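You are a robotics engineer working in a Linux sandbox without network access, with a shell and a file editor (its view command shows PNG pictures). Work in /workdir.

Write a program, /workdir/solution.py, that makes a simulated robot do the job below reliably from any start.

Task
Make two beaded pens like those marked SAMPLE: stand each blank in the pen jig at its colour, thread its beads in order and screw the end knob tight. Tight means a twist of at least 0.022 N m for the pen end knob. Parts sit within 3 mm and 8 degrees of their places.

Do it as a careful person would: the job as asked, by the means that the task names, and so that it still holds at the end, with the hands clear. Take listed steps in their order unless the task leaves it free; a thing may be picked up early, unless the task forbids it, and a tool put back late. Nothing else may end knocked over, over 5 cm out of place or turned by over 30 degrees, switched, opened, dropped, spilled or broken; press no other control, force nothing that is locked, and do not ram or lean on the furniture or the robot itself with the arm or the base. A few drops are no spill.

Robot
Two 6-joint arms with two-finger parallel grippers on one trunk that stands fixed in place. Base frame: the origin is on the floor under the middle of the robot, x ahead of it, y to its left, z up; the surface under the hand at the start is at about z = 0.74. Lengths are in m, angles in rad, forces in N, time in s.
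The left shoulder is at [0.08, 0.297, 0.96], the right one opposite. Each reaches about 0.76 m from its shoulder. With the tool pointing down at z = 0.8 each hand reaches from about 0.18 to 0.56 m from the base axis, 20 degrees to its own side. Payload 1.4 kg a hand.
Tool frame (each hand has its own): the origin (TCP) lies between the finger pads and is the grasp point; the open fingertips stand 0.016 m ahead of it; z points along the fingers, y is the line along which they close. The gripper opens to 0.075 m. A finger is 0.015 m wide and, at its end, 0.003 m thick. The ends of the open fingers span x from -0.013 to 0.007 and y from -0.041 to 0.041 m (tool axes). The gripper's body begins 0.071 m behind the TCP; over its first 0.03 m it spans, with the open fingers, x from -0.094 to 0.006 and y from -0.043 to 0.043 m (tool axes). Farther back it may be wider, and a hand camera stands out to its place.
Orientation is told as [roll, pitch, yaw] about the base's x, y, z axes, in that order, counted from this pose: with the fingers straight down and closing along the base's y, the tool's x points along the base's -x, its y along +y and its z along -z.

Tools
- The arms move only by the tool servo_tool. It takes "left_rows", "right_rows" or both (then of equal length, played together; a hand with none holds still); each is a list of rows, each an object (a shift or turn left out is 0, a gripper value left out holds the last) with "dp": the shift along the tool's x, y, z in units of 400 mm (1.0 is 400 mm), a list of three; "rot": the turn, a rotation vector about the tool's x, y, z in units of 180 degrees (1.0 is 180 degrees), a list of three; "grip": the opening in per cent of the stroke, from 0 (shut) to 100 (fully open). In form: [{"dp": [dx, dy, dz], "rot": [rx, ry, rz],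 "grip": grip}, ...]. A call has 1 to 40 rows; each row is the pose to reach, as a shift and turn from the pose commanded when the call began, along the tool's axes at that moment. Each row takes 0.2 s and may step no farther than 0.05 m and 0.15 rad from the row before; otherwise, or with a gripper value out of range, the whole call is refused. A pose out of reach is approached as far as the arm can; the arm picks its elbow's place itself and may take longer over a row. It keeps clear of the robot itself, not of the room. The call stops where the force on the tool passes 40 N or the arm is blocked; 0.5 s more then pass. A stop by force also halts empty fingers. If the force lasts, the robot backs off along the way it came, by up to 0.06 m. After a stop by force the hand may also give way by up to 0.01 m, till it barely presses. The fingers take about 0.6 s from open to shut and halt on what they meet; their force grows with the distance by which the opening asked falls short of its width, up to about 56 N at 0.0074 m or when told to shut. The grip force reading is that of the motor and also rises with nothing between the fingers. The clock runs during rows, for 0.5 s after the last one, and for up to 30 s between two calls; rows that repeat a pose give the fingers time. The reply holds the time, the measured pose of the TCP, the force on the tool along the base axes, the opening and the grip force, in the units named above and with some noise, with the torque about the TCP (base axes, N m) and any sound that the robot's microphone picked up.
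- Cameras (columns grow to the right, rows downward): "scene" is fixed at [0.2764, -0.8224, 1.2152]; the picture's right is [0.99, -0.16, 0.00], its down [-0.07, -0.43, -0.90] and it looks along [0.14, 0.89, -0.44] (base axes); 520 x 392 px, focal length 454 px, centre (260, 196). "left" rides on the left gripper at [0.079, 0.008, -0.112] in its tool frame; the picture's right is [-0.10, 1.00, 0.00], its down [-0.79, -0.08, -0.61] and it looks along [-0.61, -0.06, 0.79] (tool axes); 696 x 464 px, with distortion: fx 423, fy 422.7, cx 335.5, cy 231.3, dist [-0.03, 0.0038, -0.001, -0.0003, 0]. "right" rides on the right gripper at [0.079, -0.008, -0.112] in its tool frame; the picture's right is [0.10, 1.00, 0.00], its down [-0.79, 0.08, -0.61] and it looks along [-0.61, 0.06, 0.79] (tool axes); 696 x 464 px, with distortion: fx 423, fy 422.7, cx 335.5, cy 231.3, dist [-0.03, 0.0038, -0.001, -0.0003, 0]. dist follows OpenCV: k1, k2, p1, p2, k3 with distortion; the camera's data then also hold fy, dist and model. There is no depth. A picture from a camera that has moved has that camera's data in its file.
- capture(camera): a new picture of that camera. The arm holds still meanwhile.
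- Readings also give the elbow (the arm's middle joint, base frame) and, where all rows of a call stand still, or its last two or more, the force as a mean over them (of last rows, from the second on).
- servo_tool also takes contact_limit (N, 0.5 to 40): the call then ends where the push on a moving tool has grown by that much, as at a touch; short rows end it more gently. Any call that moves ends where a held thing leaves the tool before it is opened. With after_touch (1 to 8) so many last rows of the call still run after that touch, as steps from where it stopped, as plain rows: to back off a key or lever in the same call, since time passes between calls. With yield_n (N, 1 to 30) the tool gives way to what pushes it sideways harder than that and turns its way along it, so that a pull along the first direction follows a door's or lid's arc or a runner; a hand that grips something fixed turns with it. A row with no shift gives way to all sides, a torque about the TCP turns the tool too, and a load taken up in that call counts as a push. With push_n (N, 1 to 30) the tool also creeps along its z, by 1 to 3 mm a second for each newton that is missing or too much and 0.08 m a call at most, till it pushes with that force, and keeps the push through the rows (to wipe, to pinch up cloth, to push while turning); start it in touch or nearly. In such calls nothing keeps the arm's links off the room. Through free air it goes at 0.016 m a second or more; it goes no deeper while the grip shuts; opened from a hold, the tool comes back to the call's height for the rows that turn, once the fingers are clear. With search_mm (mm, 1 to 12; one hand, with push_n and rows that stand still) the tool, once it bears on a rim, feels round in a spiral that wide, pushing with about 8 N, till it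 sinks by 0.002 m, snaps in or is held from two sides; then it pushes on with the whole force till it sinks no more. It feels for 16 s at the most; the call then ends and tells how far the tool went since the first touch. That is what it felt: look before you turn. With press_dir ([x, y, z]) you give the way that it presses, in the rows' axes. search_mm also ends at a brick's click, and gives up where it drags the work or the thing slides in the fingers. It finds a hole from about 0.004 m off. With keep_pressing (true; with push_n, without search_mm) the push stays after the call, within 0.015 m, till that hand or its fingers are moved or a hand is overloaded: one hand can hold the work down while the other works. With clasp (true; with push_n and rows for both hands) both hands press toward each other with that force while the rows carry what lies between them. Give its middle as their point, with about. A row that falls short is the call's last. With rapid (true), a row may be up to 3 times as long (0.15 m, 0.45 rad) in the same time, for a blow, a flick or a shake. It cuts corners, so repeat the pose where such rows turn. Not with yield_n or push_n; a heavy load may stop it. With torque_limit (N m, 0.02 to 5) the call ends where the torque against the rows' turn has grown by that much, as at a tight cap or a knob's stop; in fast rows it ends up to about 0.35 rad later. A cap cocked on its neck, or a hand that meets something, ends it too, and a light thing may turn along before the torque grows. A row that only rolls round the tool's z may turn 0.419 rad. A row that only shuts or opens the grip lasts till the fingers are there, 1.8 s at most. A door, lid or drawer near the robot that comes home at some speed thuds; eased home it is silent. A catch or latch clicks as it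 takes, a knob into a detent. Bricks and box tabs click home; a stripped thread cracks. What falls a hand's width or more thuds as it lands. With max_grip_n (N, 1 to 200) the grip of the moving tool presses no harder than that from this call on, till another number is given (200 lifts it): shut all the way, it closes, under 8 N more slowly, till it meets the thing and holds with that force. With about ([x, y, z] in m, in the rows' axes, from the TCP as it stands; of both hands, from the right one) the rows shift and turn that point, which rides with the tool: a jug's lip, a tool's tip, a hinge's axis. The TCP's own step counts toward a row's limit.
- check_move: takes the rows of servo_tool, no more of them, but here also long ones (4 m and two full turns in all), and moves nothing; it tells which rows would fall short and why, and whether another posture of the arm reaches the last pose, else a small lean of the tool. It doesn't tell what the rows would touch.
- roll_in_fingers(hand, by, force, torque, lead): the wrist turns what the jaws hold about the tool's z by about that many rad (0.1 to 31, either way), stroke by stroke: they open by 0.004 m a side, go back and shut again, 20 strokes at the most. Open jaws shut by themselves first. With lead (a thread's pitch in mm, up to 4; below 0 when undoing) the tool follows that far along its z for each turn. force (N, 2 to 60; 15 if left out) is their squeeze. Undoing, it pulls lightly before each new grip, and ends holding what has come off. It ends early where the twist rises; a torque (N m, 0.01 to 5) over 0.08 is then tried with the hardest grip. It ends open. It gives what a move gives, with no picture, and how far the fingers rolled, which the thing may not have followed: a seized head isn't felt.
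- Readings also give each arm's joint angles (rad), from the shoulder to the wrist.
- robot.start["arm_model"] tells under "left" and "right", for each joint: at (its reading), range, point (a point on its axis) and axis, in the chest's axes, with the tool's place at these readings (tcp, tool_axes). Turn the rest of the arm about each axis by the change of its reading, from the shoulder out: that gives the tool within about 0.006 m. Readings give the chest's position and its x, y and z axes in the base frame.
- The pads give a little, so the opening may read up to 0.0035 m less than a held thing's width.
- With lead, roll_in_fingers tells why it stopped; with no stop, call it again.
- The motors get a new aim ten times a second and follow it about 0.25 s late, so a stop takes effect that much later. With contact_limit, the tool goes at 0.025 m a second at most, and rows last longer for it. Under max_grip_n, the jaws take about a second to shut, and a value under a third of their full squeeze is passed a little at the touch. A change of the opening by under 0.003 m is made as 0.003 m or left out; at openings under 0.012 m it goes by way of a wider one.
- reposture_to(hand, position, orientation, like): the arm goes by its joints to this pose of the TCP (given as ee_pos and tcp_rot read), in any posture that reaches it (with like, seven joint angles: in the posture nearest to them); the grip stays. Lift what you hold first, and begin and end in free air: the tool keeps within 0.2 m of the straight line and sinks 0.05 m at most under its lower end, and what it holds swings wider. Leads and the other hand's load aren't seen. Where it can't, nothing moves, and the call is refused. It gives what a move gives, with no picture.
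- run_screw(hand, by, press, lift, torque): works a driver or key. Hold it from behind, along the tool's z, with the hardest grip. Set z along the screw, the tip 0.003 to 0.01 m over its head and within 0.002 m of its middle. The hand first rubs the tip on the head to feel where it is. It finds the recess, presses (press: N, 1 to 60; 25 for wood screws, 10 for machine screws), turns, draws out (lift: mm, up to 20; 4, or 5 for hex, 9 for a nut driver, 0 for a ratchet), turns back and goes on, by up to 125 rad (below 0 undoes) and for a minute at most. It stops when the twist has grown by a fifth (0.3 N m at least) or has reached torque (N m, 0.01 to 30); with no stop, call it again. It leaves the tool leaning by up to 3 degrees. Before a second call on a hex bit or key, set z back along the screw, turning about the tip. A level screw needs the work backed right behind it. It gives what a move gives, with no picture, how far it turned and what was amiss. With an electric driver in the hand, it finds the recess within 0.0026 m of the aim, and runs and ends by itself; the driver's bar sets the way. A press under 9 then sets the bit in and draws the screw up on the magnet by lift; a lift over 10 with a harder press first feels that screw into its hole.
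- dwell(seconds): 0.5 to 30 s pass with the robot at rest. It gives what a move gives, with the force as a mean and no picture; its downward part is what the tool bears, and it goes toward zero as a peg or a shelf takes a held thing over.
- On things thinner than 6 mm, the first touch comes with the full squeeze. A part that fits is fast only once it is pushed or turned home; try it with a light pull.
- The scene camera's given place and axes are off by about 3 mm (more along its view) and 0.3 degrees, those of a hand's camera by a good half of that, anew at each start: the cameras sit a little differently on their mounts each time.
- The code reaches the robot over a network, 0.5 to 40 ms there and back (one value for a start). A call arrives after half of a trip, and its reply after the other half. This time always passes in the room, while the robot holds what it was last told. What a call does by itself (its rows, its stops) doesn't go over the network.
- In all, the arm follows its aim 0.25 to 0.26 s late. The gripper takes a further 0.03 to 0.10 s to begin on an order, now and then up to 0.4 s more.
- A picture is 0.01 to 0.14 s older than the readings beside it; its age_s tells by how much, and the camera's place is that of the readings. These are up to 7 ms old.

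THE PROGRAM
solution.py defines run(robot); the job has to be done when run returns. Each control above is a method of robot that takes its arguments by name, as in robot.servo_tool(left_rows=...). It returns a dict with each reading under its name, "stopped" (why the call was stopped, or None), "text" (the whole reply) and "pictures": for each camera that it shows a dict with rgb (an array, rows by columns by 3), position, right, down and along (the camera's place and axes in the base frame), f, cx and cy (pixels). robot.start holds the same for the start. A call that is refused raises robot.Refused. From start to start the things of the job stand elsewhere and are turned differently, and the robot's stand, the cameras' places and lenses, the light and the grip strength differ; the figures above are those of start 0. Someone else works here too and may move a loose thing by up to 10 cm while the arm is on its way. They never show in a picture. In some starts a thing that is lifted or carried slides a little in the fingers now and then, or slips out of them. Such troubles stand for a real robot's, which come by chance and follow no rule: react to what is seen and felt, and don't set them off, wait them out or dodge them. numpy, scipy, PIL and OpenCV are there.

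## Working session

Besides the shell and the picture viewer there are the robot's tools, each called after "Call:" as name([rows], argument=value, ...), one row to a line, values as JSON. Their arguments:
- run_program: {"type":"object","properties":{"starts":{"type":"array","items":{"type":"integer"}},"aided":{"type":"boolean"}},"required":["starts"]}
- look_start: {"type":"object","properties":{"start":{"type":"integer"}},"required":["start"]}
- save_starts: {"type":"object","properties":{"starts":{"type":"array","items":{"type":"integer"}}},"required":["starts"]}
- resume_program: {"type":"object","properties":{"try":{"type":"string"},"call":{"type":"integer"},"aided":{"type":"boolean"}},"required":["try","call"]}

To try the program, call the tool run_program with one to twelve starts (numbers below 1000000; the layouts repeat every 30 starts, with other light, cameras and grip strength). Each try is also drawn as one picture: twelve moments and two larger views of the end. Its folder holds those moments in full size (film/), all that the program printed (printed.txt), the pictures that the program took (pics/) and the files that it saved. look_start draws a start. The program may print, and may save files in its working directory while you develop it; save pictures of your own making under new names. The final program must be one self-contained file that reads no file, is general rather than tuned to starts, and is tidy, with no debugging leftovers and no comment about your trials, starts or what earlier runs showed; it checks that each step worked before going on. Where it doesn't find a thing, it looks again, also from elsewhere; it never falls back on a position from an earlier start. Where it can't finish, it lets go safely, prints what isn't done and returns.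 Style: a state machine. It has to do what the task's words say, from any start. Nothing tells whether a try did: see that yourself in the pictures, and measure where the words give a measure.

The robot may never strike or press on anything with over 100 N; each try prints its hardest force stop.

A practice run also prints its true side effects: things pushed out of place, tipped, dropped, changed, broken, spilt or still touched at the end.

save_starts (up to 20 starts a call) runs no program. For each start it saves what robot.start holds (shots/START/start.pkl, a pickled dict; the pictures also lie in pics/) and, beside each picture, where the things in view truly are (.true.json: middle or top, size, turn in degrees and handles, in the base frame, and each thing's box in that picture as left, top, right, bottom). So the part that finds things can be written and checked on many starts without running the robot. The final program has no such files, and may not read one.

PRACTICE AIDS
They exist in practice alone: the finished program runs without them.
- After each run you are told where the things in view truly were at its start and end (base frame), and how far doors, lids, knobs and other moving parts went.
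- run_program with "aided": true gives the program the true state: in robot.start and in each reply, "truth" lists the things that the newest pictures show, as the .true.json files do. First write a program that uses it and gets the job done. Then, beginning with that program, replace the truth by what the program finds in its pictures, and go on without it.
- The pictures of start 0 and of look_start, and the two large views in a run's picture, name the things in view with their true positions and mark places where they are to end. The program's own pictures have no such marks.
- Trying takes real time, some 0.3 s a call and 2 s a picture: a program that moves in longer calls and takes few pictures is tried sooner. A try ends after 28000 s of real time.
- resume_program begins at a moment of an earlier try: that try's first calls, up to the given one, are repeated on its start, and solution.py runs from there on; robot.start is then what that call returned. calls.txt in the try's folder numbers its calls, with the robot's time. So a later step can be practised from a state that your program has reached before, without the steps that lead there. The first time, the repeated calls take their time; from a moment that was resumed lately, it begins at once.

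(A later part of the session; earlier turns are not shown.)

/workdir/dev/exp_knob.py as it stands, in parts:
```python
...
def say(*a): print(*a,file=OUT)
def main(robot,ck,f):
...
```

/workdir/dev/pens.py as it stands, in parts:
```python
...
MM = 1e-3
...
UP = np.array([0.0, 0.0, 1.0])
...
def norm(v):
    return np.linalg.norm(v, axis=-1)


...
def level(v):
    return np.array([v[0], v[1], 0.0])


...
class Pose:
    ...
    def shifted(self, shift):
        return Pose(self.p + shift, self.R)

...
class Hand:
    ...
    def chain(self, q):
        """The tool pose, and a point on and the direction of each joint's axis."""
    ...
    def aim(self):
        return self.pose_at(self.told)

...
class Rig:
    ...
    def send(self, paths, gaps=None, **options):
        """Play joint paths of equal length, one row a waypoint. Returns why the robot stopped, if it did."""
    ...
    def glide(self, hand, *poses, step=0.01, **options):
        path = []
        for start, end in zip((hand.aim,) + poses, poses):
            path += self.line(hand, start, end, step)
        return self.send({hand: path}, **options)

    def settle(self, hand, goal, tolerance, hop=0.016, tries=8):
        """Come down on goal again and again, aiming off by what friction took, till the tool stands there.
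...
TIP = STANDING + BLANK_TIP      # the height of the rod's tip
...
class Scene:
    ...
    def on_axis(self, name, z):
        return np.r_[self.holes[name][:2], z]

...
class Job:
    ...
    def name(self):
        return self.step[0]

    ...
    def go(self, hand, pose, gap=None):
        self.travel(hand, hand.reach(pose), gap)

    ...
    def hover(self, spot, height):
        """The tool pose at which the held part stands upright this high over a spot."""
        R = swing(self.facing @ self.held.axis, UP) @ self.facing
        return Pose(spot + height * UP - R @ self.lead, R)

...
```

```bash
cd /workdir; cat src/50_parts.py
```

```text
# ---------------------------------------------------------------- parts and their outlines

@dataclass(frozen=True)
class Colour:
    """A range of hue (degrees), saturation and brightness (the table has 100)."""
    hue: float
    spread: float
    pale: float
    vivid: float = 2.0
    dark: float = 22.0
    bright: float = 999.0
    bleaches: bool = False      # in strong light it shows as white

    def likeness(self, hsv):
        off = abs((hsv[..., 0] - self.hue + 180) % 360 - 180)
        terms = [(self.spread - off) / (0.4 * self.spread), (hsv[..., 1] - self.pale) / (0.03 + 0.25 * abs(self.pale)),
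                 (self.vivid - hsv[..., 1]) / 0.06, (hsv[..., 2] - self.dark) / (1 + 0.25 * self.dark),
                 (self.bright - hsv[..., 2]) / (0.3 * self.bright)]
        glare = [(hsv[..., 2] - 135) / 30, (0.2 - hsv[..., 1]) / 0.06]
        return np.maximum(np.clip(terms, 0, 1).prod(0), self.bleaches * np.clip(glare, 0, 1).prod(0)).astype(np.float32)


class Contrast:
    """Stands in for the colour of a colourless part in a hand: lighter than the fingers and unlike the wall behind."""

    @staticmethod
    def likeness(hsv):
        fingers, wall = np.percentile(hsv[..., 2], (15, 70)) + 1
        terms = [(hsv[..., 2] / fingers - 1.4) / 0.4, (abs(hsv[..., 2] / wall - 1) - 0.04) / 0.1]
        return cv2.morphologyEx(np.clip(terms, 0, 1).prod(0).astype(np.float32), cv2.MORPH_OPEN, np.ones((5, 5)))


class Slender:
    """Stands in for the colour of an upright rod: brass, and unlike what lies left and right of it, such as wood."""

    @staticmethod
    def likeness(hsv):
        tone = np.dstack([3 * hsv[..., 1], 2 * np.log(hsv[..., 2] + 12)])
        unlike = norm(tone - ndimage.median_filter(tone, (1, 29, 1), mode='nearest'))
        return BRASS.likeness(hsv) * np.clip((unlike - 0.06) / 0.12, 0, 1).astype(np.float32)


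def lathe(*profile):
    """Points of a solid of revolution from pairs of radius and height in mm."""
    turns = np.arange(18) * 20 * DEG
    return np.array([(r * math.cos(a), r * math.sin(a), z) for r, z in profile for a in turns]) * [1.008 * MM, 1.008 * MM, MM]


def block(size, bevel):
    corners = np.array(list(itertools.product((-0.5, 0.5), repeat=3)))
    return np.vstack([corners * (np.array(size) - 2 * bevel * (1 - face)) for face in np.eye(3)]) * MM


@dataclass(eq=False)
class Kind:
    """A sort of part: its colour and the points whose hull is its shape, with z along its bore."""
    name: str
    colour: Colour
    points: np.ndarray
    bores: tuple = (-1, 1)      # the ends at which a hole shows
    square: bool = False        # it has to be gripped by opposite faces
    cut: tuple = ()             # the ends at which the shape merely leaves off
    ribbed: bool = False        # it has a ribbed dome
    blank: bool = False
    least: float = 0.55         # a poorer fit than this shows something else

    @property
    def size(self):
        return np.ptp(self.points, axis=0)

    @property
    def middle(self):
        return self.points.min(0) + self.size / 2

    @property
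    def height(self):
        return self.size[2]

    @property
    def radius(self):
        return norm(self.points[:, :2]).max()

    def unsteadiness(self, rotations):
        """From 0 where the part lies on a face or on its side to 1 where it needs something to lean on."""
        up = rotations[:, 2]
        steady = (up ** 4).sum(1) if self.square else up[:, 2] ** 4 + (1 - up[:, 2] ** 2) ** 2
        upside_down = np.maximum(-up[:, 2] - 0.2, 0) * (len(self.bores) == 1)
        return np.sqrt(np.maximum(2 - 2 * steady, 0)) * (self.points is not BALL) * (1 + 2 * self.ribbed) + 10 * upside_down


BALL = lathe(*[(math.sqrt(81 - z * z), z) for z in (-8, -6.2, -3.4, 0, 3.4, 6.2, 8)])
CUBE = block((15, 15, 15), 0.7)
PINK, TEAL = Colour(345, 22, 0.2), Colour(178, 30, 0.2)
WOOD, BRASS = Colour(30, 14, 0.28), Colour(44, 22, 0.16)
WHITE, BLACK, ANY_COLOUR = Colour(0, 999, -1, 0.18, 106), Colour(0, 999, -1, 0.38, 0, 70), Colour(0, 999, -1, dark=-1)
GOLD = Kind('gold spacer', Colour(40, 15, 0.42), lathe((6.6, -4), (8, -2.6), (8, 2.6), (6.6, 4)))
KNOB = Kind('end knob', WHITE, bores=(-1,), ribbed=True, least=0.45,
            points=lathe((6.2, -7.75), (6.9, -7), (6.9, 0.8), (6.2, 3.8), (4.5, 6.1), (2.2, 7.4), (0, 7.75)))
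CREAM = Kind('cream ball', Colour(48, 34, 0.055, 0.34, 65, bleaches=True), BALL)
DAISY = Kind('yellow daisy', Colour(52, 19, 0.24), lathe((9, -5), (10.1, -3.8), (10.1, 3.8), (9, 5)))
BARREL = Kind('white barrel', WHITE, lathe((5, -10.5), (6.6, -6.5), (7.4, -2.2), (7.4, 2.2), (6.6, 6.5), (5, 10.5)))
BOOK = Kind('red book', Colour(0, 14, 0.48), block((17.8, 11.8, 21.8), 0.7), square=True)
BEADS = [GOLD, CREAM, DAISY, BARREL, BOOK,
         Kind('pink ball', Colour(340, 19, 0.2, 0.68), BALL),
         Kind('green ball', Colour(116, 36, 0.2), BALL),
         Kind('blue ball', Colour(218, 24, 0.3), BALL),
         Kind('purple cube', Colour(270, 26, 0.26), CUBE, square=True),
         Kind('orange cube', Colour(24, 12, 0.5), CUBE, square=True)]
PALE = (CREAM, BARREL, KNOB)
LOOKALIKES = PALE + (GOLD, DAISY)       # strong light bleaches them all
# A blank's origin is the middle of its barrel.
BLANK_FOOT, BLANK_COLLAR, BLANK_TIP = -0.049, 0.039, 0.115
BLANKS = {name: Kind(f'{name} blank', colour, lathe((6, -35), (6, 35)), bores=(), blank=True)
          for name, colour in (('pink', PINK), ('teal', TEAL))}
ROD, ROD_MIDDLE = Kind('rod', BRASS, lathe((1.5, -38), (1.5, 38)), bores=()), 0.077 * UP
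RINGS = {name: Kind(f'{name} ring', colour, lathe((14, 0)), bores=())
         for name, colour in (('pink', Colour(328, 44, 0.08)), ('teal', TEAL))}
HOLDER = Kind('blank holder', WOOD, block((120, 60, 40), 0), bores=())
BOARD = Kind('bead board', Colour(36, 24, 0.16), block((180, 95, 12), 0), bores=())


def rod_piece(low, high, cut=(-1, 1)):
    """The stretch of an upright rod between two heights."""
    return Kind('rod', Slender, lathe((1.5, low / MM), (1.5, high / MM)), bores=(), cut=cut)


def to_hsv(rgb):
    return cv2.cvtColor(np.ascontiguousarray(rgb, np.float32), cv2.COLOR_RGB2HSV)


def blur(image, sigma):
    return cv2.GaussianBlur(image, (0, 0), sigma)


def slopes(image):
    return [cv2.Sobel(image, cv2.CV_32F, *order, scale=0.125) for order in ((1, 0), (0, 1))]


class Patch:
    """The piece of a picture where a part is expected, seen head-on, as evidence for that kind of part."""
    RAYS = np.stack([np.cos(np.arange(48) * 7.5 * DEG), np.sin(np.arange(48) * 7.5 * DEG)], 1).astype(np.float32)

    def __init__(self, view, pose, kind, hidden, margin=0.012):
        self.kind, self.middle = kind, kind.middle
        self.points = kind.points - self.middle
        point = pose.apply(self.middle)
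        ahead = unit(point - view.camera.p)
        right = unit(np.cross(ahead, UP + 0.001))
        self.frame = Pose(view.camera.p, np.array([right, np.cross(ahead, right), ahead]).T)
        self.close = view.scale(point) > 1.7 / MM
        self.step = max(0.3 * MM, 0.7 / view.scale(point), norm(self.points).max() / 110)
        self.zoom = norm(point - view.camera.p) / self.step
        self.half = int((norm(self.points).max() + margin) / self.step)
        grid = (np.moveaxis(np.mgrid[:2 * self.half + 1, :2 * self.half + 1][::-1], 0, -1) - self.half) * self.step
        pixels = view.project(point + grid @ self.frame.R[:, :2].T)
        self.rgb = sample(view.balanced(), pixels)
        clear = np.float32(view.inside(pixels, 1) & (sample(np.float32(hidden), pixels) < 0.01))
        inner = blur(cv2.erode(clear, np.ones((3, 3))), 1.0) ** 2
        usual = np.median(self.rgb.max(2)[clear > 0]) if clear.any() else 100
        likeness = kind.colour.likeness(to_hsv(blur(self.rgb, 0.7) * (100 / np.clip(usual, 40, 125))))
        shade = np.log(blur(self.rgb, 1.0) + 12)
        light = shade.mean(2, keepdims=True)
        across, down = slopes(np.dstack([light, 1.5 * (shade - light)]))
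        xx, yy, xy = (across * across).sum(2), (down * down).sum(2), (across * down).sum(2)
        peak = cv2.dilate(xx + yy, np.ones((5, 5))) + 0.012 ** 2
        self.edges = np.dstack([(xx - yy) / peak, 2 * xy / peak, *(3.6 * s for s in slopes(blur(likeness, 1.3)))]) * inner[..., None]
        self.grain = np.dstack([blur(self.edges[..., :2], 1.3), light, clear])
        self.area = np.dstack([blur(likeness * clear, 1.5), clear, light])

    def pixels(self, local):
        return (local[..., :2] / local[..., 2:] * self.zoom + self.half).astype(np.float32)

    def outline(self, centres, axes):
        """For each pose: the middle in the patch, and points and normals around the outline."""
        middle = self.pixels(centres)[:, None]
        corners = self.pixels(centres[:, None] + self.points @ axes.transpose(0, 2, 1)) - middle
        rim = np.take_along_axis(corners, (corners @ self.RAYS.T).argmax(1)[..., None], 1)
        chords = np.roll(rim, -1, 1) - rim
        lengths = norm(chords).astype(float) + 1e-4
        walked = np.cumsum(lengths / lengths.sum(1, keepdims=True))
        wanted = (np.arange(len(rim) * 40) + 0.5) / 40
        k = np.searchsorted(walked, wanted)
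        left = (walked[k] - wanted) * np.repeat(lengths.sum(1), 40)
        along = unit(chords.reshape(-1, 2)[k])
        points = (rim + chords).reshape(-1, 2)[k] - left[:, None] * along
        return middle, points.reshape(-1, 40, 2), (along[:, ::-1] * [1, -1]).reshape(-1, 40, 2)

    def colouring(self, centres):
        """For upright parts at these places: the share of the near side that has their colour, less that beside them."""
        near = -unit(level(self.frame.R[:, 2]))
        radius, height = self.kind.size[:2].mean() / 2, self.kind.height
        face = [0.9 * radius * rot_z(turn) @ near + rise * height * UP
                for turn in np.linspace(-0.8, 0.8, 5) for rise in np.linspace(-0.35, 0.35, 5)]
        beside = [(self.kind.radius + 1.2 * MM) * sign * self.frame.R[:, 0] for sign in (-1, 1)]
        face, beside = (sample(self.area, self.pixels(self.frame.local(centres[:, None] + spots)))[..., 0].mean(1)
                        for spots in (face, beside))
        return face - 0.5 * beside

    @staticmethod
    def across(edges, normal):
        """From 1 where an edge in the picture runs across the normal to -1 where it runs along it."""
        x, y = normal[..., 0], normal[..., 1]
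        return (x * x - y * y) * edges[..., 0] + 2 * x * y * edges[..., 1]

    def ribs(self, centres, axes):
        """How well the picture shows a dome with rough ribs above a smoothly shaded skirt, judged along circles."""
        ring, pole = self.RAYS @ axes[:, :, :2].transpose(0, 2, 1), axes[:, None, :, 2]
        score = 0
        for latitude, drop, weight in ((0.7, 0, 0.25), (0.4, 0, 0.2), (0.15, 0, 0.2), (0, 0.5, 0.2), (0, 2.5, -0.4), (0, 5.5, -0.25)):
            outward = math.cos(latitude) * ring + math.sin(latitude) * pole
            points = centres[:, None] + (0.7 - drop) * MM * pole + 6.9 * MM * outward
            facing = np.maximum(-(outward * unit(points)).sum(2) - 0.25, 0)
            grain = sample(self.grain, self.pixels(points))
            bend = 2 * grain[..., 2] - np.roll(grain[..., 2], 1, 1) - np.roll(grain[..., 2], -1, 1)
            worth = weight * (np.tanh((bend / 0.06) ** 2) - 0.3) - 0.24 * (weight < 0) * self.across(grain, unit(pole[..., :2]))
            score += (worth * grain[..., 3] * facing).sum(1) / (facing.sum(1) + 2)
        return score

    def match(self, positions, rotations):
        """How well the part in each of these poses explains the patch, and how much of its outline is in view."""
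        centres, axes = self.frame.local(positions + rotations @ self.middle), self.frame.R.T @ rotations
        middle, rim, normal = self.outline(centres, axes)
        bore = axes[:, :, 2]
        counts = np.ones(rim.shape[:2])
        for end in self.kind.cut:
            counts *= end * (normal * unit(bore[:, None, :2])).sum(2) < 0.3
        if self.kind.ribbed and self.kind.colour is WHITE:      # where it faces down, bright metal mirrors the table
            counts *= np.clip(0.6 - normal[..., 1], 0.3, 1)
        edges = sample(self.edges, middle + rim)
        contour = self.across(edges, normal) - 0.6 * (normal * edges[..., 2:]).sum(2)
        inside, outside = sample(self.area, middle + 0.65 * rim), sample(self.area, middle + rim + 1.8 * MM / self.step * normal)
        score = ((contour + 0.6 * (inside[..., 0] - outside[..., 0])) * counts).sum(1) / counts.sum(1)
        for end in self.kind.bores:
            mouth = centres + end * self.kind.height / 2 * bore
            facing = np.clip((-end * (bore * unit(mouth)).sum(1) - 0.2) / 0.35, 0, 1)
            ring = self.RAYS[::6] @ axes[:, :, :2].transpose(0, 2, 1)
            hole, land = (sample(self.area, self.pixels(mouth[:, None] + r * ring)) for r in (1.1 * MM, 3.6 * MM))
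            dark = np.tanh((land[..., 2] - hole[..., 2].mean(1, keepdims=True)) / 0.25) * land[..., 1] * hole[..., 1]
            score += 0.5 * facing * (np.sort(dark, 1)[:, :6].mean(1) - 0.25 * hole[..., 1].mean(1))
        if self.kind.ribbed and self.close:
            score += self.ribs(centres, axes)
        return score, (sample(self.area, middle + rim)[..., 1] * counts).sum(1) / counts.sum(1)


@dataclass
class Fit:
    pose: Pose
    score: float        # the match, less the doubt about the pose
    quality: float      # the match of what is in view
    seen: float         # the share of the outline that is in view


def fit_pose(patches, guesses, spread, turn=(0, 0, 0), doubt=None, rounds=9, keep=4):
    """Climb from the best guesses to the pose that the patches show.

    spread maps unit noise to a shift, turn scales the noise about the part's own axes, and
    doubt(positions, rotations) is taken off the match."""
    random = np.random.default_rng(0)

    def judge(positions, rotations):
        score, seen = np.mean([patch.match(positions, rotations) for patch in patches], 0)
        return score - (doubt(positions, rotations) if doubt else 0), score, seen

    positions, rotations = np.array([g.p for g in guesses]), np.array([g.R for g in guesses])
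    best = np.argsort(-judge(positions, rotations)[0])[:keep]
    positions, rotations = positions[best], rotations[best]
    brood = 120 // len(best)
    for size in np.geomspace(1, 0.07, rounds):
        noise = random.normal(size=(len(best), brood, 6)) * size
        noise[:, 0] = 0
        noise[:, 1::3, 3:] = 0
        positions = (positions[:, None] + noise[..., :3] @ np.transpose(spread)).reshape(-1, 3)
        rotations = np.repeat(rotations, brood, 0) @ Rotation.from_rotvec(noise[..., 3:].reshape(-1, 3) * turn).as_matrix()
        worth, score, seen = judge(positions, rotations)
        best = worth.reshape(-1, brood).argmax(1) + brood * np.arange(len(best))
        positions, rotations = positions[best], rotations[best]
    k = worth[best].argmax()
    return Fit(Pose(positions[k], rotations[k]), worth[best[k]], score[best[k]] / max(seen[best[k]], 0.35), seen[best[k]])


def forgiving(patches, fit):
    """The same fit, judged with each picture allowed to be a little off."""
    offsets = np.array([(u, v, 0) for u in np.linspace(-2, 2, 9) for v in np.linspace(-2, 2, 9)])
    gains = []
    for patch in patches:
        score = patch.match(fit.pose.p + MM * offsets @ patch.frame.R.T, np.tile(fit.pose.R, (len(offsets), 1, 1)))[0]
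        gains.append((score - 0.02 * norm(offsets) ** 2).max() - score[len(offsets) // 2])
    return Fit(fit.pose, fit.score + np.mean(gains), fit.quality + np.mean(gains) / max(fit.seen, 0.35), fit.seen)


def track(patches, prior, reach, turn=(0, 0, 0), trust=0.25, free=np.eye(3)):
    """Fit a pose that is expected within reach of prior, along the columns of free, and within these turns about its own axes."""
    noise = np.random.default_rng(1).normal(size=(400, 6)) * np.linspace(0, 1, 400)[:, None]
    guesses = [Pose(prior.p + free @ n[:3] * reach / 2, prior.R @ rot_exp(n[3:] * turn)) for n in noise]

    def doubt(positions, rotations):
        shift = norm(positions - prior.p) / (3 * MM)
        twist = (2 - 2 * rotations[:, :, 2] @ prior.R[:, 2]) / (10 * DEG) ** 2
        return trust * (np.log1p(shift ** 2 / 2) + 0.6 * np.log1p(twist / 2))

    return fit_pose(patches, guesses, 1.5 * MM * free, np.minimum(turn, 0.1), doubt, 11)
```

View /workdir/tmp/a.png

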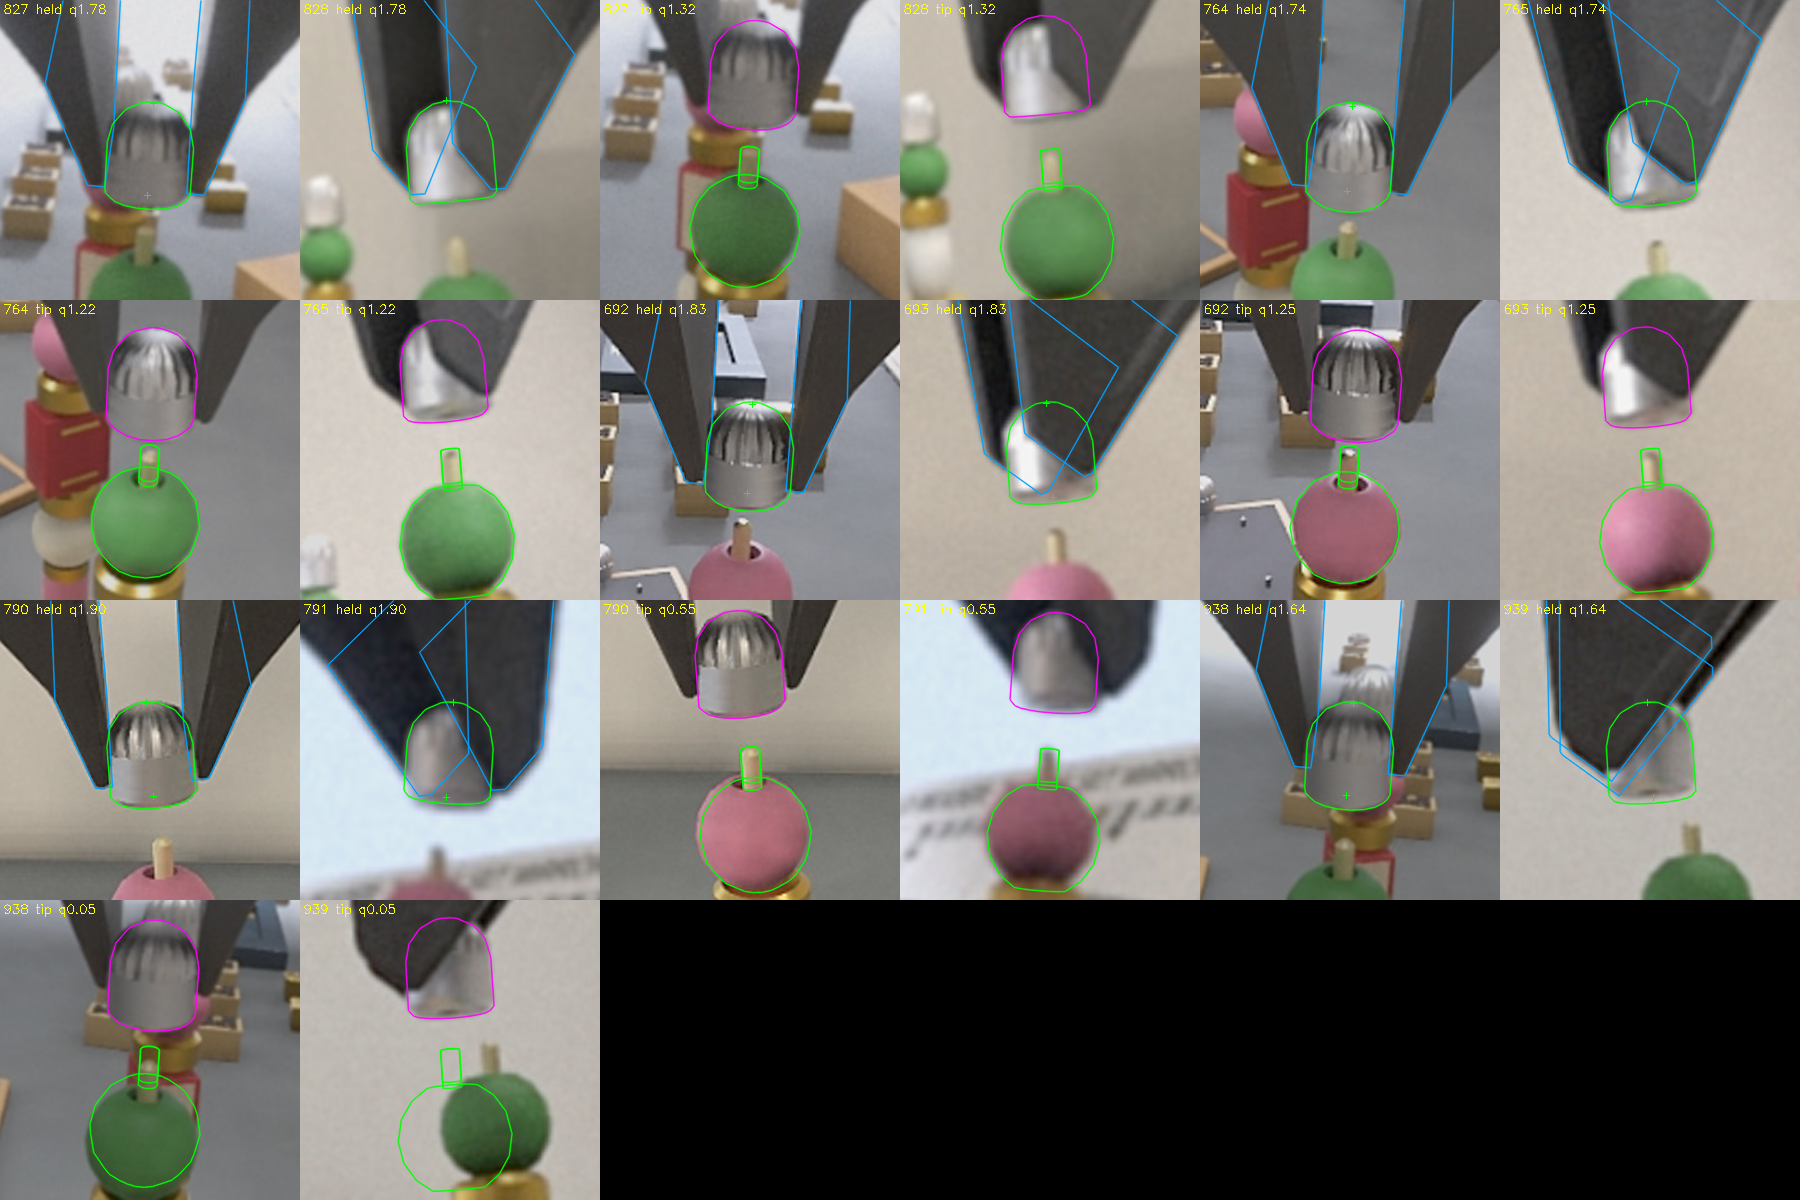

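```bash
cd /workdir; cat dev/ov.py; python dev/koff.py 05 2>&1 | tail -30
```

```text
import sys,glob;sys.path.insert(0,'/workdir/dev')
from trace_dev import *
def rundir(s): return sorted(glob.glob(f'/workdir/runs/{s}*'))[0]
def tile(v,c,shapes,mm=.024,n=300,text=''):
    """crop about c with outlines; shapes: (points,colour)"""
    p=v.project(np.array(c));s=v.scale(np.array(c))*mm
    g=np.stack(np.meshgrid(np.linspace(1,-1,n),np.linspace(1,-1,n)),-1)*s+p
    im=cv2.remap(v.balanced(),g.astype(np.float32),None,cv2.INTER_CUBIC);im=np.uint8(np.clip(255*(np.maximum(im,0)/230)**.75,0,255)).copy()
    for pts,col in shapes:
        q=(1-(v.project(pts)-p)/s)/2*(n-1)
        if len(pts)==1: cv2.drawMarker(im,tuple(np.int32(np.round(q[0])).tolist()),col,cv2.MARKER_CROSS,7)
        else: cv2.polylines(im,[np.int32(np.round(cv2.convexHull(np.float32(q))*16))],True,col,1,cv2.LINE_AA,4)
    cv2.putText(im,f'{getattr(v,"call","")} {text}',(3,13),0,.42,(255,255,0),1);return im
def fingers(v,name):
    t,g=v.tools[name];return [(t.apply(finger_corners(g,s,0,2)),(0,160,255)) for s in(-1,1)]
def save(ims,cols):
    while len(ims)%cols: ims.append(ims[0]*0)
    cv2.imwrite('/workdir/tmp/a.png',np.vstack([np.hstack(ims[i:i+cols]) for i in range(0,len(ims),cols)])[...,::-1])
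def tiles(run,lo,hi,names):
    ims=[]
    for c,st,name,b,r in events(rundir(run)):
        if not lo<=c<=hi or name not in names: continue
        a,k=loads(b);r=loads(r)
        if name=='follow_held':
            part,hand,vs=a[:3]
            for v in vs: ims.append(tile(v,r.pose.p,fingers(v,hand.name)+[(r.pose.apply(part.kind.points),(0,255,0))]+[(r.pose.apply([[0,0,e*part.kind.height/2]]),(0,255,0)) for e in(-1,1)],.05 if part.kind.blank else .024,text=f'held q{r.quality:.2f}'))
        if name=='find_marks':
            for v in a[2]: ims.append(tile(v,r.pose.p,[(r.pose.apply(m.points),(0,255,0)) for m in a[0]],text=f'marks q{r.quality:.2f}'))
        if name=='find_tip':
            for v in a[2]: ims.append(tile(v,r[0],[(m.points+r[0],(0,255,0)) for m in a[0]]+[(a[3],(255,0,255))],text=f'tip q{r[1]:.2f}'))
        if name=='follow_loose' and r:
            v=a[1][-1];ims.append(tile(v,r.p,fingers(v,v.name)+[(r.apply(a[0].kind.points),(0,255,0))],text='loose'))
        if name=='locate':
            for v in a[3]: ims.append(tile(v,a[2],[(r.pose.apply(r.kind.points),(0,255,0))]+[(r.pose.apply([[0,0,e*r.kind.height/2]]),(255,0,255)) for e in r.kind.bores] if r else [],text=f'{a[1].name} '+(f'q{r.quality:.2f}' if r else '-')))
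    return ims
if __name__=='__main__':
    ims=[]
    for spec in sys.argv[3:]:
        run,rng=spec.split(':');lo,hi=(rng.split('-')*2)[:2];ims+=tiles(run,int(lo),int(hi),sys.argv[2].split(','))
    save(ims,int(sys.argv[1]))
052_start71 933 err [-0.9  4.9 -1.6] est [-0.  -4.5  7.8] own side -0.7 ahead 5.0 watcher side -5.0 angle 90
052_start71 939 err [-0.7  5.1 -1.8] est [-0.2 -0.7  6. ] own side -0.4 ahead 5.2 watcher side -5.2 angle 90
052_start75 745 err [-0.8 -2.1 -0.6] est [0.8 2.1 6.8] own side 1.8 ahead -1.3 watcher side -1.4 angle 91
052_start80 791 err [ 2.   0.6 -0.9] est [0.4 1.  7.1] own side -0.1 ahead 2.0 watcher side 1.4 angle 47
052_start81 792 err [ 3.4 -2.1 -2.4] est [-2.   2.5  4.6] own side 2.3 ahead 3.2 watcher side 4.0 angle 56
052_start84 693 err [-1.7 -1.1 -0.5] est [ 0.3 -0.4  4.7] own side -1.5 ahead -1.3 watcher side 1.8 angle 118
052_start85 870 err [-1.1 -1.4 -0.1] est [1.9 1.4 5.3] own side 0.7 ahead -1.6 watcher side -1.5 angle 80
055_start72 828 err [-0.8 -1.8 -1.5] est [-0.1 -0.   5.7] own side -0.7 ahead -1.8 watcher side 1.6 angle 146
055_start77 765 err [ 0.2 -1.7  0. ] est [-0.2  0.7  5.2] own side 0.6 ahead -1.6 watcher side 0.7 angle 134
059_start45 731 err [2.2 1.6 7.8] est [-2.6 -1.7  0.4] own side -0.7 ahead 2.6 watcher side 1.5 angle 49
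059_start45 740 err [1.8 1.1 8.3] est [-2.  -1.1 -0.1] own side -0.3 ahead 2.1 watcher side 1.4 angle 51
059_start45 750 err [1.7 0.8 8.3] est [-1.9 -1.4 -0.1] own side -0.1 ahead 1.9 watcher side 1.4 angle 49
059_start45 1063 err [10.1 -3.5 -7. ] est [-10.7   2.9   4.2] own side 6.9 ahead 8.2 watcher side 8.6 angle 86
059_start45 1068 err [15.9 -1.2 -9.9] est [-16.5   0.6   7.1] own side 6.8 ahead 14.5 watcher side 14.8 angle 86
059_start45 1073 err [16.2 -1.2 -7.1] est [-16.8   0.6   4.3] own side 6.9 ahead 14.7 watcher side 15.1 angle 87
68 mean [ 0.58 -0.07 -0.6   0.16  0.68  0.62 87.78  0.78  0.72] 
sd [ 3.09  1.29  2.52  1.6   2.91  2.99 31.86  1.17  0.84] [ 0.85  1.6   2.39 10.66]
```

```bash
cd /workdir; ls runs/055*/ck/*start_knob* | head -30; cat > dev/knob2.py <<'EOT'
import sys;sys.path.insert(0,'/workdir/dev')
import exp_knob
from exp_knob import *
def make(ck,variants,n=8,H=.0045,tol=.0006,clear=.002):
  def f(self):
    rig, hand = self.rig, self.hand;rb=rig.robot
    tip = self.scene.on_axis(self.name, TIP)
    self.go(hand,self.hover(tip,.04));rng=np.random.default_rng(0);res={v:[] for v in variants}
    for trial in range(n):
      for v in variants:
        spot=tip+np.r_[rng.uniform(-2,2,2),18+rng.uniform(-1,1)]*MM;c0=rb.calls
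        for attempt in range(10):
            _,points,axes=hand.chain(hand.told);way=np.cross(axes[1],spot-points[1]);way=way/-way[2]
            off=level(way)*(H-.0005)*(v[0]=='S')
            rig.settle(hand,self.hover(spot-off,H),.0004)
            tr=[self.foot-spot];ok=True
            if 'r' in v: rig.send({hand:[hand.told+.5*(hand.read-hand.told)*[1,0,1,1,1,1]]})
            for k in range(16):
                e=self.foot-spot;tr.append(e)
                if e[2]<.0005: break
                pred=level(e)+level(way)*(e[2]-.0005)*(v[0]=='S')
                if e[2]>clear and norm(pred)>tol*(1+.1*attempt) and 'n' not in v: ok=False;break
                if v[0]=='S':
                    q=hand.told.copy();q[1]+=MM/norm(level(spot-points[1]));rig.send({hand:[q]})
                else: rig.glide(hand,hand.aim.shifted(-MM*UP-.5*level(e)*('f' in v)))
            print(v,trial,attempt,ok,' '.join(str(np.round(t*1e3,1)) for t in tr))
            if ok: break
        a,b=tr[-2],tr[-1];t=np.clip((a[2]-.0005)/max(a[2]-b[2],1e-6),0,1);x=a+t*(b-a)
        res[v].append((norm(x[:2])*1e3,norm(b[:2])*1e3,attempt+1,rb.calls-c0))
    for v in variants:
        R=np.array(res[v]);say(hand.name[0],v,'rms %.2f end %.2f max %.2f att %.1f calls %.0f'%(np.sqrt((R[:,0]**2).mean()),np.sqrt((R[:,1]**2).mean()),R[:,1].max(),R[:,2].mean(),R[:,3].mean()))
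  return lambda robot: exp_knob.main(robot,'/workdir/runs/'+ck,f)
EOT
cat > solution.py <<'EOT'
import sys;sys.path.insert(0,'/workdir/dev')
import knob2
run=knob2.make('045_start45/ck/663_start_knob.pkl',['An','A','Af','S','Sr'],n=10)
EOT
python -c "import solution"
```

```text
runs/055_start103/ck/684_start_knob.pkl
runs/055_start103/ck/778_start_knob.pkl
runs/055_start117/ck/775_start_knob.pkl
runs/055_start117/ck/888_start_knob.pkl
runs/055_start64/ck/685_start_knob.pkl
runs/055_start64/ck/765_start_knob.pkl
runs/055_start72/ck/732_start_knob.pkl
runs/055_start72/ck/815_start_knob.pkl
runs/055_start74/ck/883_start_knob.pkl
runs/055_start74/ck/976_start_knob.pkl
runs/055_start77/ck/663_start_knob.pkl
runs/055_start77/ck/753_start_knob.pkl
runs/055_start79/ck/670_start_knob.pkl
runs/055_start79/ck/753_start_knob.pkl
runs/055_start82/ck/770_start_knob.pkl
runs/055_start82/ck/865_start_knob.pkl
runs/055_start83/ck/680_start_knob.pkl
runs/055_start83/ck/761_start_knob.pkl
runs/055_start89/ck/792_start_knob.pkl
runs/055_start89/ck/885_start_knob.pkl
```

Call:
resume_program(try="045_start45", call=663, aided=true)

```text
start 45: the program ran to its end; ended at 1443 s after 613 calls; force stops 0; side effects: pen end1 is still touched; picture: runs/067_start45/film.png
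truly, at the start (base frame, m): pink pen blank middle [0.651, 0.131, 0.827], turned -74.0 degrees; cream ball bead middle [0.533, -0.099, 0.748], turned -9.0 degrees; gold spacer bead middle [0.386, -0.283, 0.752], turned -91.0 degrees; red book bead middle [0.554, 0.204, 0.751], turned 157.0 degrees; gold spacer bead middle [0.626, -0.025, 0.744], turned -12.0 degrees; pink ball bead middle [0.317, 0.021, 0.748], turned 30.0 degrees; teal pen blank middle [0.635, 0.189, 0.827], turned -74.0 degrees; purple cube bead middle [0.516, 0.192, 0.755], turned -166.0 degrees; yellow daisy bead middle [0.434, -0.284, 0.753], turned -91.0 degrees; white barrel bead middle [0.375, -0.001, 0.75], turned 53.0 degrees; gold spacer bead middle [0.388, -0.191, 0.752], turned -91.0 degrees; green ball bead middle [0.652, 0.031, 0.748], turned -92.0 degrees; pen end knob middle [0.495, 0.302, 0.756], turned 147.0 degrees; pen end knob middle [0.458, 0.202, 0.756], turned -90.0 degrees; orange cube bead middle [0.387, -0.237, 0.755], turned -91.0 degrees; blue ball bead middle [0.458, 0.294, 0.756], turned -90.0 degrees
truly, at the end (base frame, m): pink pen blank middle [0.497, 0.044, 0.828], turned -114.0 degrees; cream ball bead middle [0.497, 0.043, 0.842], turned 9.0 degrees; gold spacer bead middle [0.497, 0.044, 0.854], turned -107.0 degrees; red book bead middle [0.496, 0.043, 0.869], turned 149.0 degrees; gold spacer bead middle [0.498, -0.026, 0.884], turned -9.0 degrees; pink ball bead middle [0.496, 0.042, 0.896], turned 49.0 degrees; teal pen blank middle [0.498, -0.026, 0.828], turned -58.0 degrees; purple cube bead middle [0.498, -0.026, 0.841], turned 140.0 degrees; yellow daisy bead middle [0.498, -0.025, 0.854], turned -57.0 degrees; white barrel bead middle [0.498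, -0.026, 0.869], turned 45.0 degrees; gold spacer bead middle [0.497, 0.043, 0.884], turned -74.0 degrees; green ball bead middle [0.497, -0.026, 0.896], turned -98.0 degrees; pen end knob middle [0.495, 0.302, 0.756], turned 146.0 degrees; pen end knob middle [0.495, 0.046, 0.923], turned -52.0 degrees; pen blank holder middle [0.639, 0.16, 0.76], turned -74.0 degrees; bead board middle [0.481, 0.225, 0.746], turned -90.0 degrees
l An rms 0.60 end 0.59 max 1.29 att 1.0 calls 10
l A rms 0.38 end 0.51 max 0.92 att 1.2 calls 10
l Af rms 0.60 end 0.65 max 1.17 att 1.7 calls 15
l S rms 0.34 end 0.51 max 0.98 att 2.0 calls 15
l Sr rms 0.68 end 1.36 max 2.38 att 1.5 calls 11
An 0 0 True [-0.   0.1  4.6] [-0.   0.1  4.6] [ 0.2 -0.2  3.9] [ 0.2 -0.2  4.1] [ 0.  -0.1  1.5] [ 0.  -0.1  1.6] [ 0.7 -0.6  0.9] [ 0.7 -0.6  0.9] [-
A 0 0 True [ 0.1 -0.1  3.9] [ 0.1 -0.1  3.9] [ 0.4 -0.4  3.7] [0.  0.2 0.3]
Af 0 0 False [-1.2  0.2  3.6] [-1.2  0.2  3.6]
Af 0 1 True [ 0.2 -0.3  4.5] [ 0.2 -0.3  4.5] [ 0.1 -0.2  3.2] [ 0.  -0.2  2. ] [ 0.5 -0.4  2.1] [-1.   0.6 -1.6]
S 0 0 False [0.3 0.1 3.4] [0.3 0.1 3.4] [-0.   0.2  2.8] [ 0.6 -0.4  2.2]
S 0 1 False [ 0.5 -0.2  5.6] [ 0.5 -0.2  5.6] [ 0.6 -0.3  5.3] [ 1.  -0.5  5.3]
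S 0 2 True [ 0.3 -0.1  3.3] [ 0.3 -0.1  3.3] [0.  0.2 2.5] [ 0.8 -0.3  2.6] [-0.2  0.3  0.4]
Sr 0 0 False [-0.4 -0.3  3.8] [-0.8 -0.2  2.4]
SUM calls 1276 t 1443 real 516 pens {'pink': 5, 'teal': 5} tight set() setbacks []
```

```bash
cd /workdir; grep -E '^(A|An|S) ' runs/067_start45/log.txt | sed 's/  */ /g' | cut -c1-230 | head -45; sed -n 20,50p runs/067_start45/moves.txt | cut -c1-200
```

```text
An 0 0 True [-0. 0.1 4.6] [-0. 0.1 4.6] [ 0.2 -0.2 3.9] [ 0.2 -0.2 4.1] [ 0. -0.1 1.5] [ 0. -0.1 1.6] [ 0.7 -0.6 0.9] [ 0.7 -0.6 0.9] [-0.1 -0.1 -1.7]
A 0 0 True [ 0.1 -0.1 3.9] [ 0.1 -0.1 3.9] [ 0.4 -0.4 3.7] [0. 0.2 0.3]
S 0 0 False [0.3 0.1 3.4] [0.3 0.1 3.4] [-0. 0.2 2.8] [ 0.6 -0.4 2.2]
S 0 1 False [ 0.5 -0.2 5.6] [ 0.5 -0.2 5.6] [ 0.6 -0.3 5.3] [ 1. -0.5 5.3]
S 0 2 True [ 0.3 -0.1 3.3] [ 0.3 -0.1 3.3] [0. 0.2 2.5] [ 0.8 -0.3 2.6] [-0.2 0.3 0.4]
An 1 0 True [-0.9 0.7 2.2] [-0.9 0.7 2.2] [-0.6 0.3 1.9] [-0.8 0.4 0.6] [-0.6 0.1 0.4]
A 1 0 False [ 0.3 -0.6 5.2] [ 0.3 -0.6 5.2]
A 1 1 False [0.3 0. 3.5] [0.3 0. 3.5] [ 0.8 -0.7 3.6]
A 1 2 True [-0.2 0.1 3.9] [-0.2 0.1 3.9] [-0.7 0.4 1.5] [-0.6 0.4 1.4] [-0.2 0.1 1.7] [-0.5 0.2 -0. ]
S 1 0 True [ 0.2 -0.3 5.6] [ 0.2 -0.3 5.6] [-0.1 -0.3 3.2] [-0.1 -0. 1.4] [-0.4 0.1 -0.4]
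An 2 0 True [-0.2 -0.2 4.1] [-0.2 -0.2 4.1] [ 0.1 -0.5 4. ] [-0.2 -0.2 2.1] [ 0.2 -0.3 1.6] [-0.5 0.1 -0.7]
A 2 0 True [-0.1 -0.2 4.6] [-0.1 -0.2 4.6] [-0.1 -0.2 4.6] [-0.1 -0.2 4.8] [-0.2 -0.1 2.8] [-0.1 -0.2 2.7] [-0.6 0. 0.5] [ 0.1 -0.4 0.7] [-0.7 0.2 -2.2]
S 2 0 False [ 0.6 -0.3 5.9] [ 0.6 -0.3 5.9] [ 0.2 -0.1 3.3] [-0.2 -0.2 3.5] [-0. -0.5 3.7] [ 0.4 -1.1 3. ]
S 2 1 True [ 0.1 -0.1 2.7] [ 0.1 -0.1 2.7] [-0.1 0.1 1.5] [-0.3 0.1 1.1] [ 0.2 -0.2 1.4] [0. 0.1 0.1]
An 3 0 True [-0.2 0.4 5.4] [-0.2 0.4 5.4] [0.1 0.1 5. ] [-0.3 0.6 2.4] [-0.1 0.5 2.3] [0.2 0. 1.9] [ 0.9 -0.5 1.9] [ 0.9 -0.3 1.2] [ 0.7 -0.2 -0.2]
A 3 0 True [ 0.5 -0.1 3.9] [ 0.5 -0.1 3.9] [ 0.3 -0.1 3.7] [0.1 0. 1.9] [0.1 0.2 1.2] [-0. 0.3 -0.9]
S 3 0 False [ 0.1 -0.7 4.8] [ 0.1 -0.7 4.8] [ 0.1 -0.5 4.6] [ 0.3 -0.8 4.2]
S 3 1 False [ 0.2 -0.2 5.1] [ 0.2 -0.2 5.1] [-0.2 -0. 4. ] [-0.3 0.2 2.3] [-0.6 0.3 3.7]
S 3 2 False [-0.4 -0.3 4.1] [-0.4 -0.3 4.1] [-0.2 -0.1 3.1] [-0.6 0.2 1.9] [-0.9 0.4 0.7] [-0.8 0.4 1.9] [-0.7 0.2 2.5]
S 3 3 True [ 0.1 -0. 3.8] [ 0.1 -0. 3.8] [ 0. -0.1 4. ] [-0.3 0.1 0.6] [-0.9 0.5 0.7] [-0.2 -0.1 1. ] [ 0. -0.2 -0. ]
An 4 0 True [ 0.1 -0.1 5.9] [ 0.1 -0.1 5.9] [ 0.4 -0.3 5.5] [-0.1 0.2 2.2] [-0.2 0.2 1.2] [-0.4 0.5 -1. ]
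A 4 0 True [-0.2 0.3 2.9] [-0.2 0.3 2.9] [0.3 0.3 2.1] [-0.1 0.4 1.8] [ 0.4 -0.1 1.3] [0.1 0.1 0. ]
S 4 0 True [0.1 0.1 5.4] [0.1 0.1 5.4] [0.1 0.1 5.2] [ 0.6 -0.3 5. ] [ 0.3 -0.2 2.2] [-0.9 0.3 1.3] [-0.7 0.3 1.3] [ 0.1 -0.4 0.7] [-0.3 -0.1 -1.8]
An 5 0 True [0.2 0.4 4.9] [0.2 0.4 4.9] [-0. -0.2 3.9] [-0.2 -0.3 0.9] [ 0.4 -0.6 1.2] [-0. -0.4 -0.4]
A 5 0 True [-0.3 0. 4.4] [-0.3 0. 4.4] [-0.3 0.1 3.2] [0.2 0.1 2.5] [0. 0.2 1. ] [-0.2 0.5 -0.9]
S 5 0 False [-0.2 -0.1 4.3] [-0.2 -0.1 4.3] [-0. -0.2 4.1] [ 0. -0.9 3.1]
S 5 1 True [ 0.3 -0.4 4.5] [ 0.3 -0.4 4.5] [ 0.4 -0.5 4.6] [ 0.1 -0.1 2.5] [-0.2 -0.1 0.5] [-0.9 0.4 0.3]
An 6 0 True [ 0.2 -0.2 5.4] [ 0.2 -0.2 5.4] [ 0.2 -0.2 4.3] [0. 0.1 1.9] [ 0.2 -0.2 2.2] [ 0.1 -0. 0.3]
A 6 0 True [-0.3 0.1 4.3] [-0.3 0.1 4.3] [-0.7 0.3 1.9] [-0.2 0. 1.6] [-0.2 0.1 -0.6]
S 6 0 False [0.7 0.3 3.7] [0.7 0.3 3.7]
S 6 1 True [ 0.3 -0.7 5.1] [ 0.3 -0.7 5.1] [-0.3 -0.3 4.1] [-0.1 -0.4 1.8] [-0.1 -0.6 1.4] [-0.1 -0.6 1. ] [-0.4 -0.2 0.9] [-0. -0.5 -0.2]
An 7 0 True [ 0.3 -0.2 3.1] [ 0.3 -0.2 3.1] [ 0.1 -0.1 1.4] [ 0.1 -0.1 1.4] [ 0.1 -0.2 -0.1]
A 7 0 True [0. 0.3 3.8] [0. 0.3 3.8] [0. 0.2 3.1] [0. 0.3 1.9] [0. 0.3 1.9] [ 0.5 -0.1 0.4]
S 7 0 True [-0.1 -0.4 3.3] [-0.1 -0.4 3.3] [ 0.1 -0.6 1.7] [-0.4 -0.4 0.7] [-0.6 -0.3 -1.3]
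An 8 0 True [0. 0.8 3.4] [0. 0.8 3.4] [-0.4 0.3 2.6] [-0.1 0.1 0.7] [ 0.5 -0.5 0.5] [-0.1 0.1 -2.1]
A 8 0 True [-0.3 0.3 5.2] [-0.3 0.3 5.2] [-0.5 -0. 4.5] [-0.4 0. 3.3] [ 0.2 -0.3 2.4] [-0.4 0. 0.8] [-0.2 -0.2 0.4]
S 8 0 False [ 0.7 -1.4 5.5] [ 0.7 -1.4 5.5]
S 8 1 False [ 0.4 -1.1 5.5] [ 0.4 -1.1 5.5]
S 8 2 True [ 0.3 -0.7 3.9] [ 0.3 -0.7 3.9] [-0.3 -0.3 2.5] [ 0. -0.4 2.3] [-0.2 -0.2 0.6] [-0.1 -0.3 -0.6]
An 9 0 True [-0.1 -0.2 4.6] [-0.1 -0.2 4.6] [-0.6 0. 3.2] [-0.6 0.1 1.2] [-0.7 0.3 0.9] [-1.2 0.6 -1.7]
A 9 0 True [-0.1 -0.4 5.1] [-0.1 -0.4 5.1] [-1. 0.1 1.7] [-1. 0.2 1.8] [-0.3 -0.3 2.1] [-0.9 0.1 -0.3]
S 9 0 True [0.2 0.2 4.3] [0.2 0.2 4.3] [-0.2 0.2 2.3] [0.2 0.1 2.2] [-0.4 0.4 -0.6]
684 l 4 t784.9 grip [496.   46.7 941.1] lag [ 0.5  1.  -2.3] dq [-0.03, 0.19, 0.14, -0.08, 0.02, 0.19] gap13.2 F [6.5, -5.2, 1.9] 
685 l 1 t785.6 grip [496.3  46.4 940.9] lag [ 0.7  0.7 -1.5] dq [-0.16, 0.25, -0.12, 0.05, -0.02, 0.2] gap13.2 F [1.2, -1.6, 0.7] 
686 l 1 t786.5 grip [495.9  46.9 937.6] lag [ 0.4  1.3 -3.8] dq [-0.06, 0.14, 0.6, -0.52, 0.03, -0.14] gap13.2 F [-0.9, 0.5, -1.3] 
687 l 4 t787.8 grip [497.8  46.2 941.5] lag [-0.4 -0.2  0.4] dq [-0.05, -0.52, 0.88, -0.75, 0.01, -0.32] gap13.2 F [-5.3, 3.0, -1.8] 
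688 l 4 t789.3 grip [498.   46.2 939.3] lag [-0.2  0.2 -1.4] dq [-0.04, -0.02, 0.35, -0.25, 0.1, -0.05] gap13.2 F [-7.6, 6.2, -2.6] 
689 l 4 t790.6 grip [497.5  46.4 938.5] lag [-0.6  0.7 -3.6] dq [-0.0, -0.05, 0.88, -0.56, 0.13, 0.1] gap13.2 F [2.8, -2.3, 1.2] 
690 l 4 t792.0 grip [497.5  46.3 941.2] lag [-0.9  0.7 -2.1] dq [0.08, -0.13, 0.68, -0.3, 0.15, 0.24] gap13.2 F [4.4, -3.8, 1.2] 
691 l 4 t793.3 grip [497.8  46.1 941.8] lag [-1.1  0.2 -1.4] dq [0.17, -0.12, 0.5, -0.12, 0.16, 0.4] gap13.2 F [7.2, -6.1, 2.0] 
692 l 4 t794.7 grip [498.6  45.6 941. ] lag [-0.7 -0.7 -1.8] dq [0.07, -0.24, 0.88, -0.65, 0.22, 0.44] gap13.2 F [8.7, -6.8, 2.6] 
693 l 4 t796.0 grip [499.   46.  942.8] lag [ 0.1 -0.4 -0.1] dq [-0.0, -0.17, 0.4, -0.43, 0.24, -0.07] gap13.2 F [3.8, -4.1, 2.4] 
694 l 4 t797.5 grip [497.1  46.6 940.1] lag [-1.2  0.4 -1.8] dq [-0.06, -0.15, 0.64, -0.3, 0.03, -0.14] gap13.2 F [9.2, -6.4, 2.9] 
695 l 4 t798.8 grip [497.7  47.2 938.1] lag [-0.5  0.8 -2.9] dq [-0.06, 0.03, 0.57, -0.34, 0.15, -0.06] gap13.2 F [2.0, -2.4, 2.3] 
696 l 4 t800.1 grip [497.8  46.8 940.1] lag [-0.5  1.4 -3.3] dq [0.02, -0.11, 0.91, -0.55, 0.15, -0.15] gap13.2 F [7.9, -8.5, 2.8] 
697 l 4 t801.4 grip [498.6  46.  943.2] lag [-0.3  0.5 -0.9] dq [-0.02, -0.22, 0.62, -0.45, 0.11, -0.22] gap13.2 F [3.8, -3.3, 1.4] 
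698 l 4 t802.8 grip [498.4  46.1 941. ] lag [-0.2  0.6 -2. ] dq [-0.09, -0.28, 0.99, -0.79, 0.11, -0.27] gap13.2 F [1.6, -2.3, 0.8] 
699 l 1 t803.5 grip [498.4  46.2 939.7] lag [-0.1  0.6 -2.4] dq [-0.05, -0.2, 0.91, -0.76, 0.13, -0.27] gap13.2 F [1.3, -1.7, -0.4] 
700 l 1 t804.2 grip [498.3  46.3 938.5] lag [-0.2  0.6 -2.6] dq [0.06, -0.05, 0.68, -0.55, 0.14, -0.21] gap13.2 F [-5.7, 4.6, -2.2] 
701 l 1 t804.9 grip [498.7  46.1 938.6] lag [ 0.3  0.3 -1.5] dq [0.03, -0.09, 0.56, -0.56, 0.18, -0.19] gap13.2 F [8.2, -7.7, 2.9] 
702 l 1 t805.6 grip [497.3  47.1 934.9] lag [-0.9  1.1 -4.2] dq [-0.05, -0.14, 1.17, -0.79, 0.16, -0.23] gap13.2 F [2.0, -2.3, 0.7] 
703 l 4 t807.0 grip [498.7  46.5 938.4] lag [-1.1 -0.1 -1.6] dq [0.01, -0.28, 0.84, -0.52, 0.12, 0.05] gap13.2 F [-1.6, 1.2, 0.4] 
704 l 4 t808.3 grip [499.3  46.  940.5] lag [-0.9 -0.  -0.7] dq [0.05, -0.25, 0.62, -0.34, 0.2, 0.08] gap13.2 F [1.5, -0.6, 0.6] 
705 l 4 t809.6 grip [499.3  46.  937.6] lag [-1.  -0.1 -3.2] dq [0.05, -0.11, 0.93, -0.61, 0.26, 0.1] gap13.2 F [2.0, -0.9, 0.8] 
706 l 4 t810.9 grip [498.9  46.1 938.9] lag [-1.4  0.2 -3. ] dq [0.14, 0.0, 0.65, -0.25, 0.27, 0.11] gap13.2 F [-0.5, 1.3, 0.3] 
707 l 4 t812.4 grip [499.8  46.8 938.8] lag [-0.9  0.8 -3.6] dq [-0.03, -0.03, 0.88, -0.51, 0.29, 0.04] gap13.2 F [8.3, -7.7, 2.5] 
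708 l 1 t813.1 grip [499.6  46.9 938.2] lag [-1.1  0.8 -3.2] dq [0.04, -0.13, 0.95, -0.51, 0.26, 0.08] gap13.2 F [1.6, -1.8, -0.5] 
709 l 1 t813.8 grip [500.2  46.4 937.6] lag [-0.5  0.3 -2.9] dq [0.12, -0.26, 1.16, -0.9, 0.23, 0.02] gap13.2 F [5.9, -6.2, 2.5] 
710 l 4 t815.1 grip [497.9  48.2 935.7] lag [-1.8  1.5 -4.2] dq [-0.03, -0.55, 1.85, -1.1, 0.01, -0.08] gap13.2 F [2.5, -2.5, 0.3] 
711 l 4 t816.5 grip [500.   46.6 941. ] lag [-1.1  1.3 -2.3] dq [-0.06, -0.3, 1.0, -0.53, 0.01, -0.19] gap13.2 F [3.4, -3.6, 2.8] 
712 l 1 t817.2 grip [500.2  46.5 940.7] lag [-0.8  1.2 -1.6] dq [-0.12, -0.39, 1.02, -0.6, 0.01, -0.23] gap13.2 F [-0.1, 0.5, -0.2] 
713 l 1 t817.9 grip [500.6  46.3 940.8] lag [-0.4  0.9 -0.5] dq [-0.08, -0.51, 1.05, -0.73, 0.03, -0.19] gap13.2 F [0.7, -1.3, 0.6] 
714 l 4 t819.2 grip [499.3  47.2 935.5] lag [-0.4  0.6 -4.4] dq [-0.08, 0.06, 0.86, -0.65, 0.03, -0.16] gap13.2 F [-6.8, 5.6, -2.6] 
```

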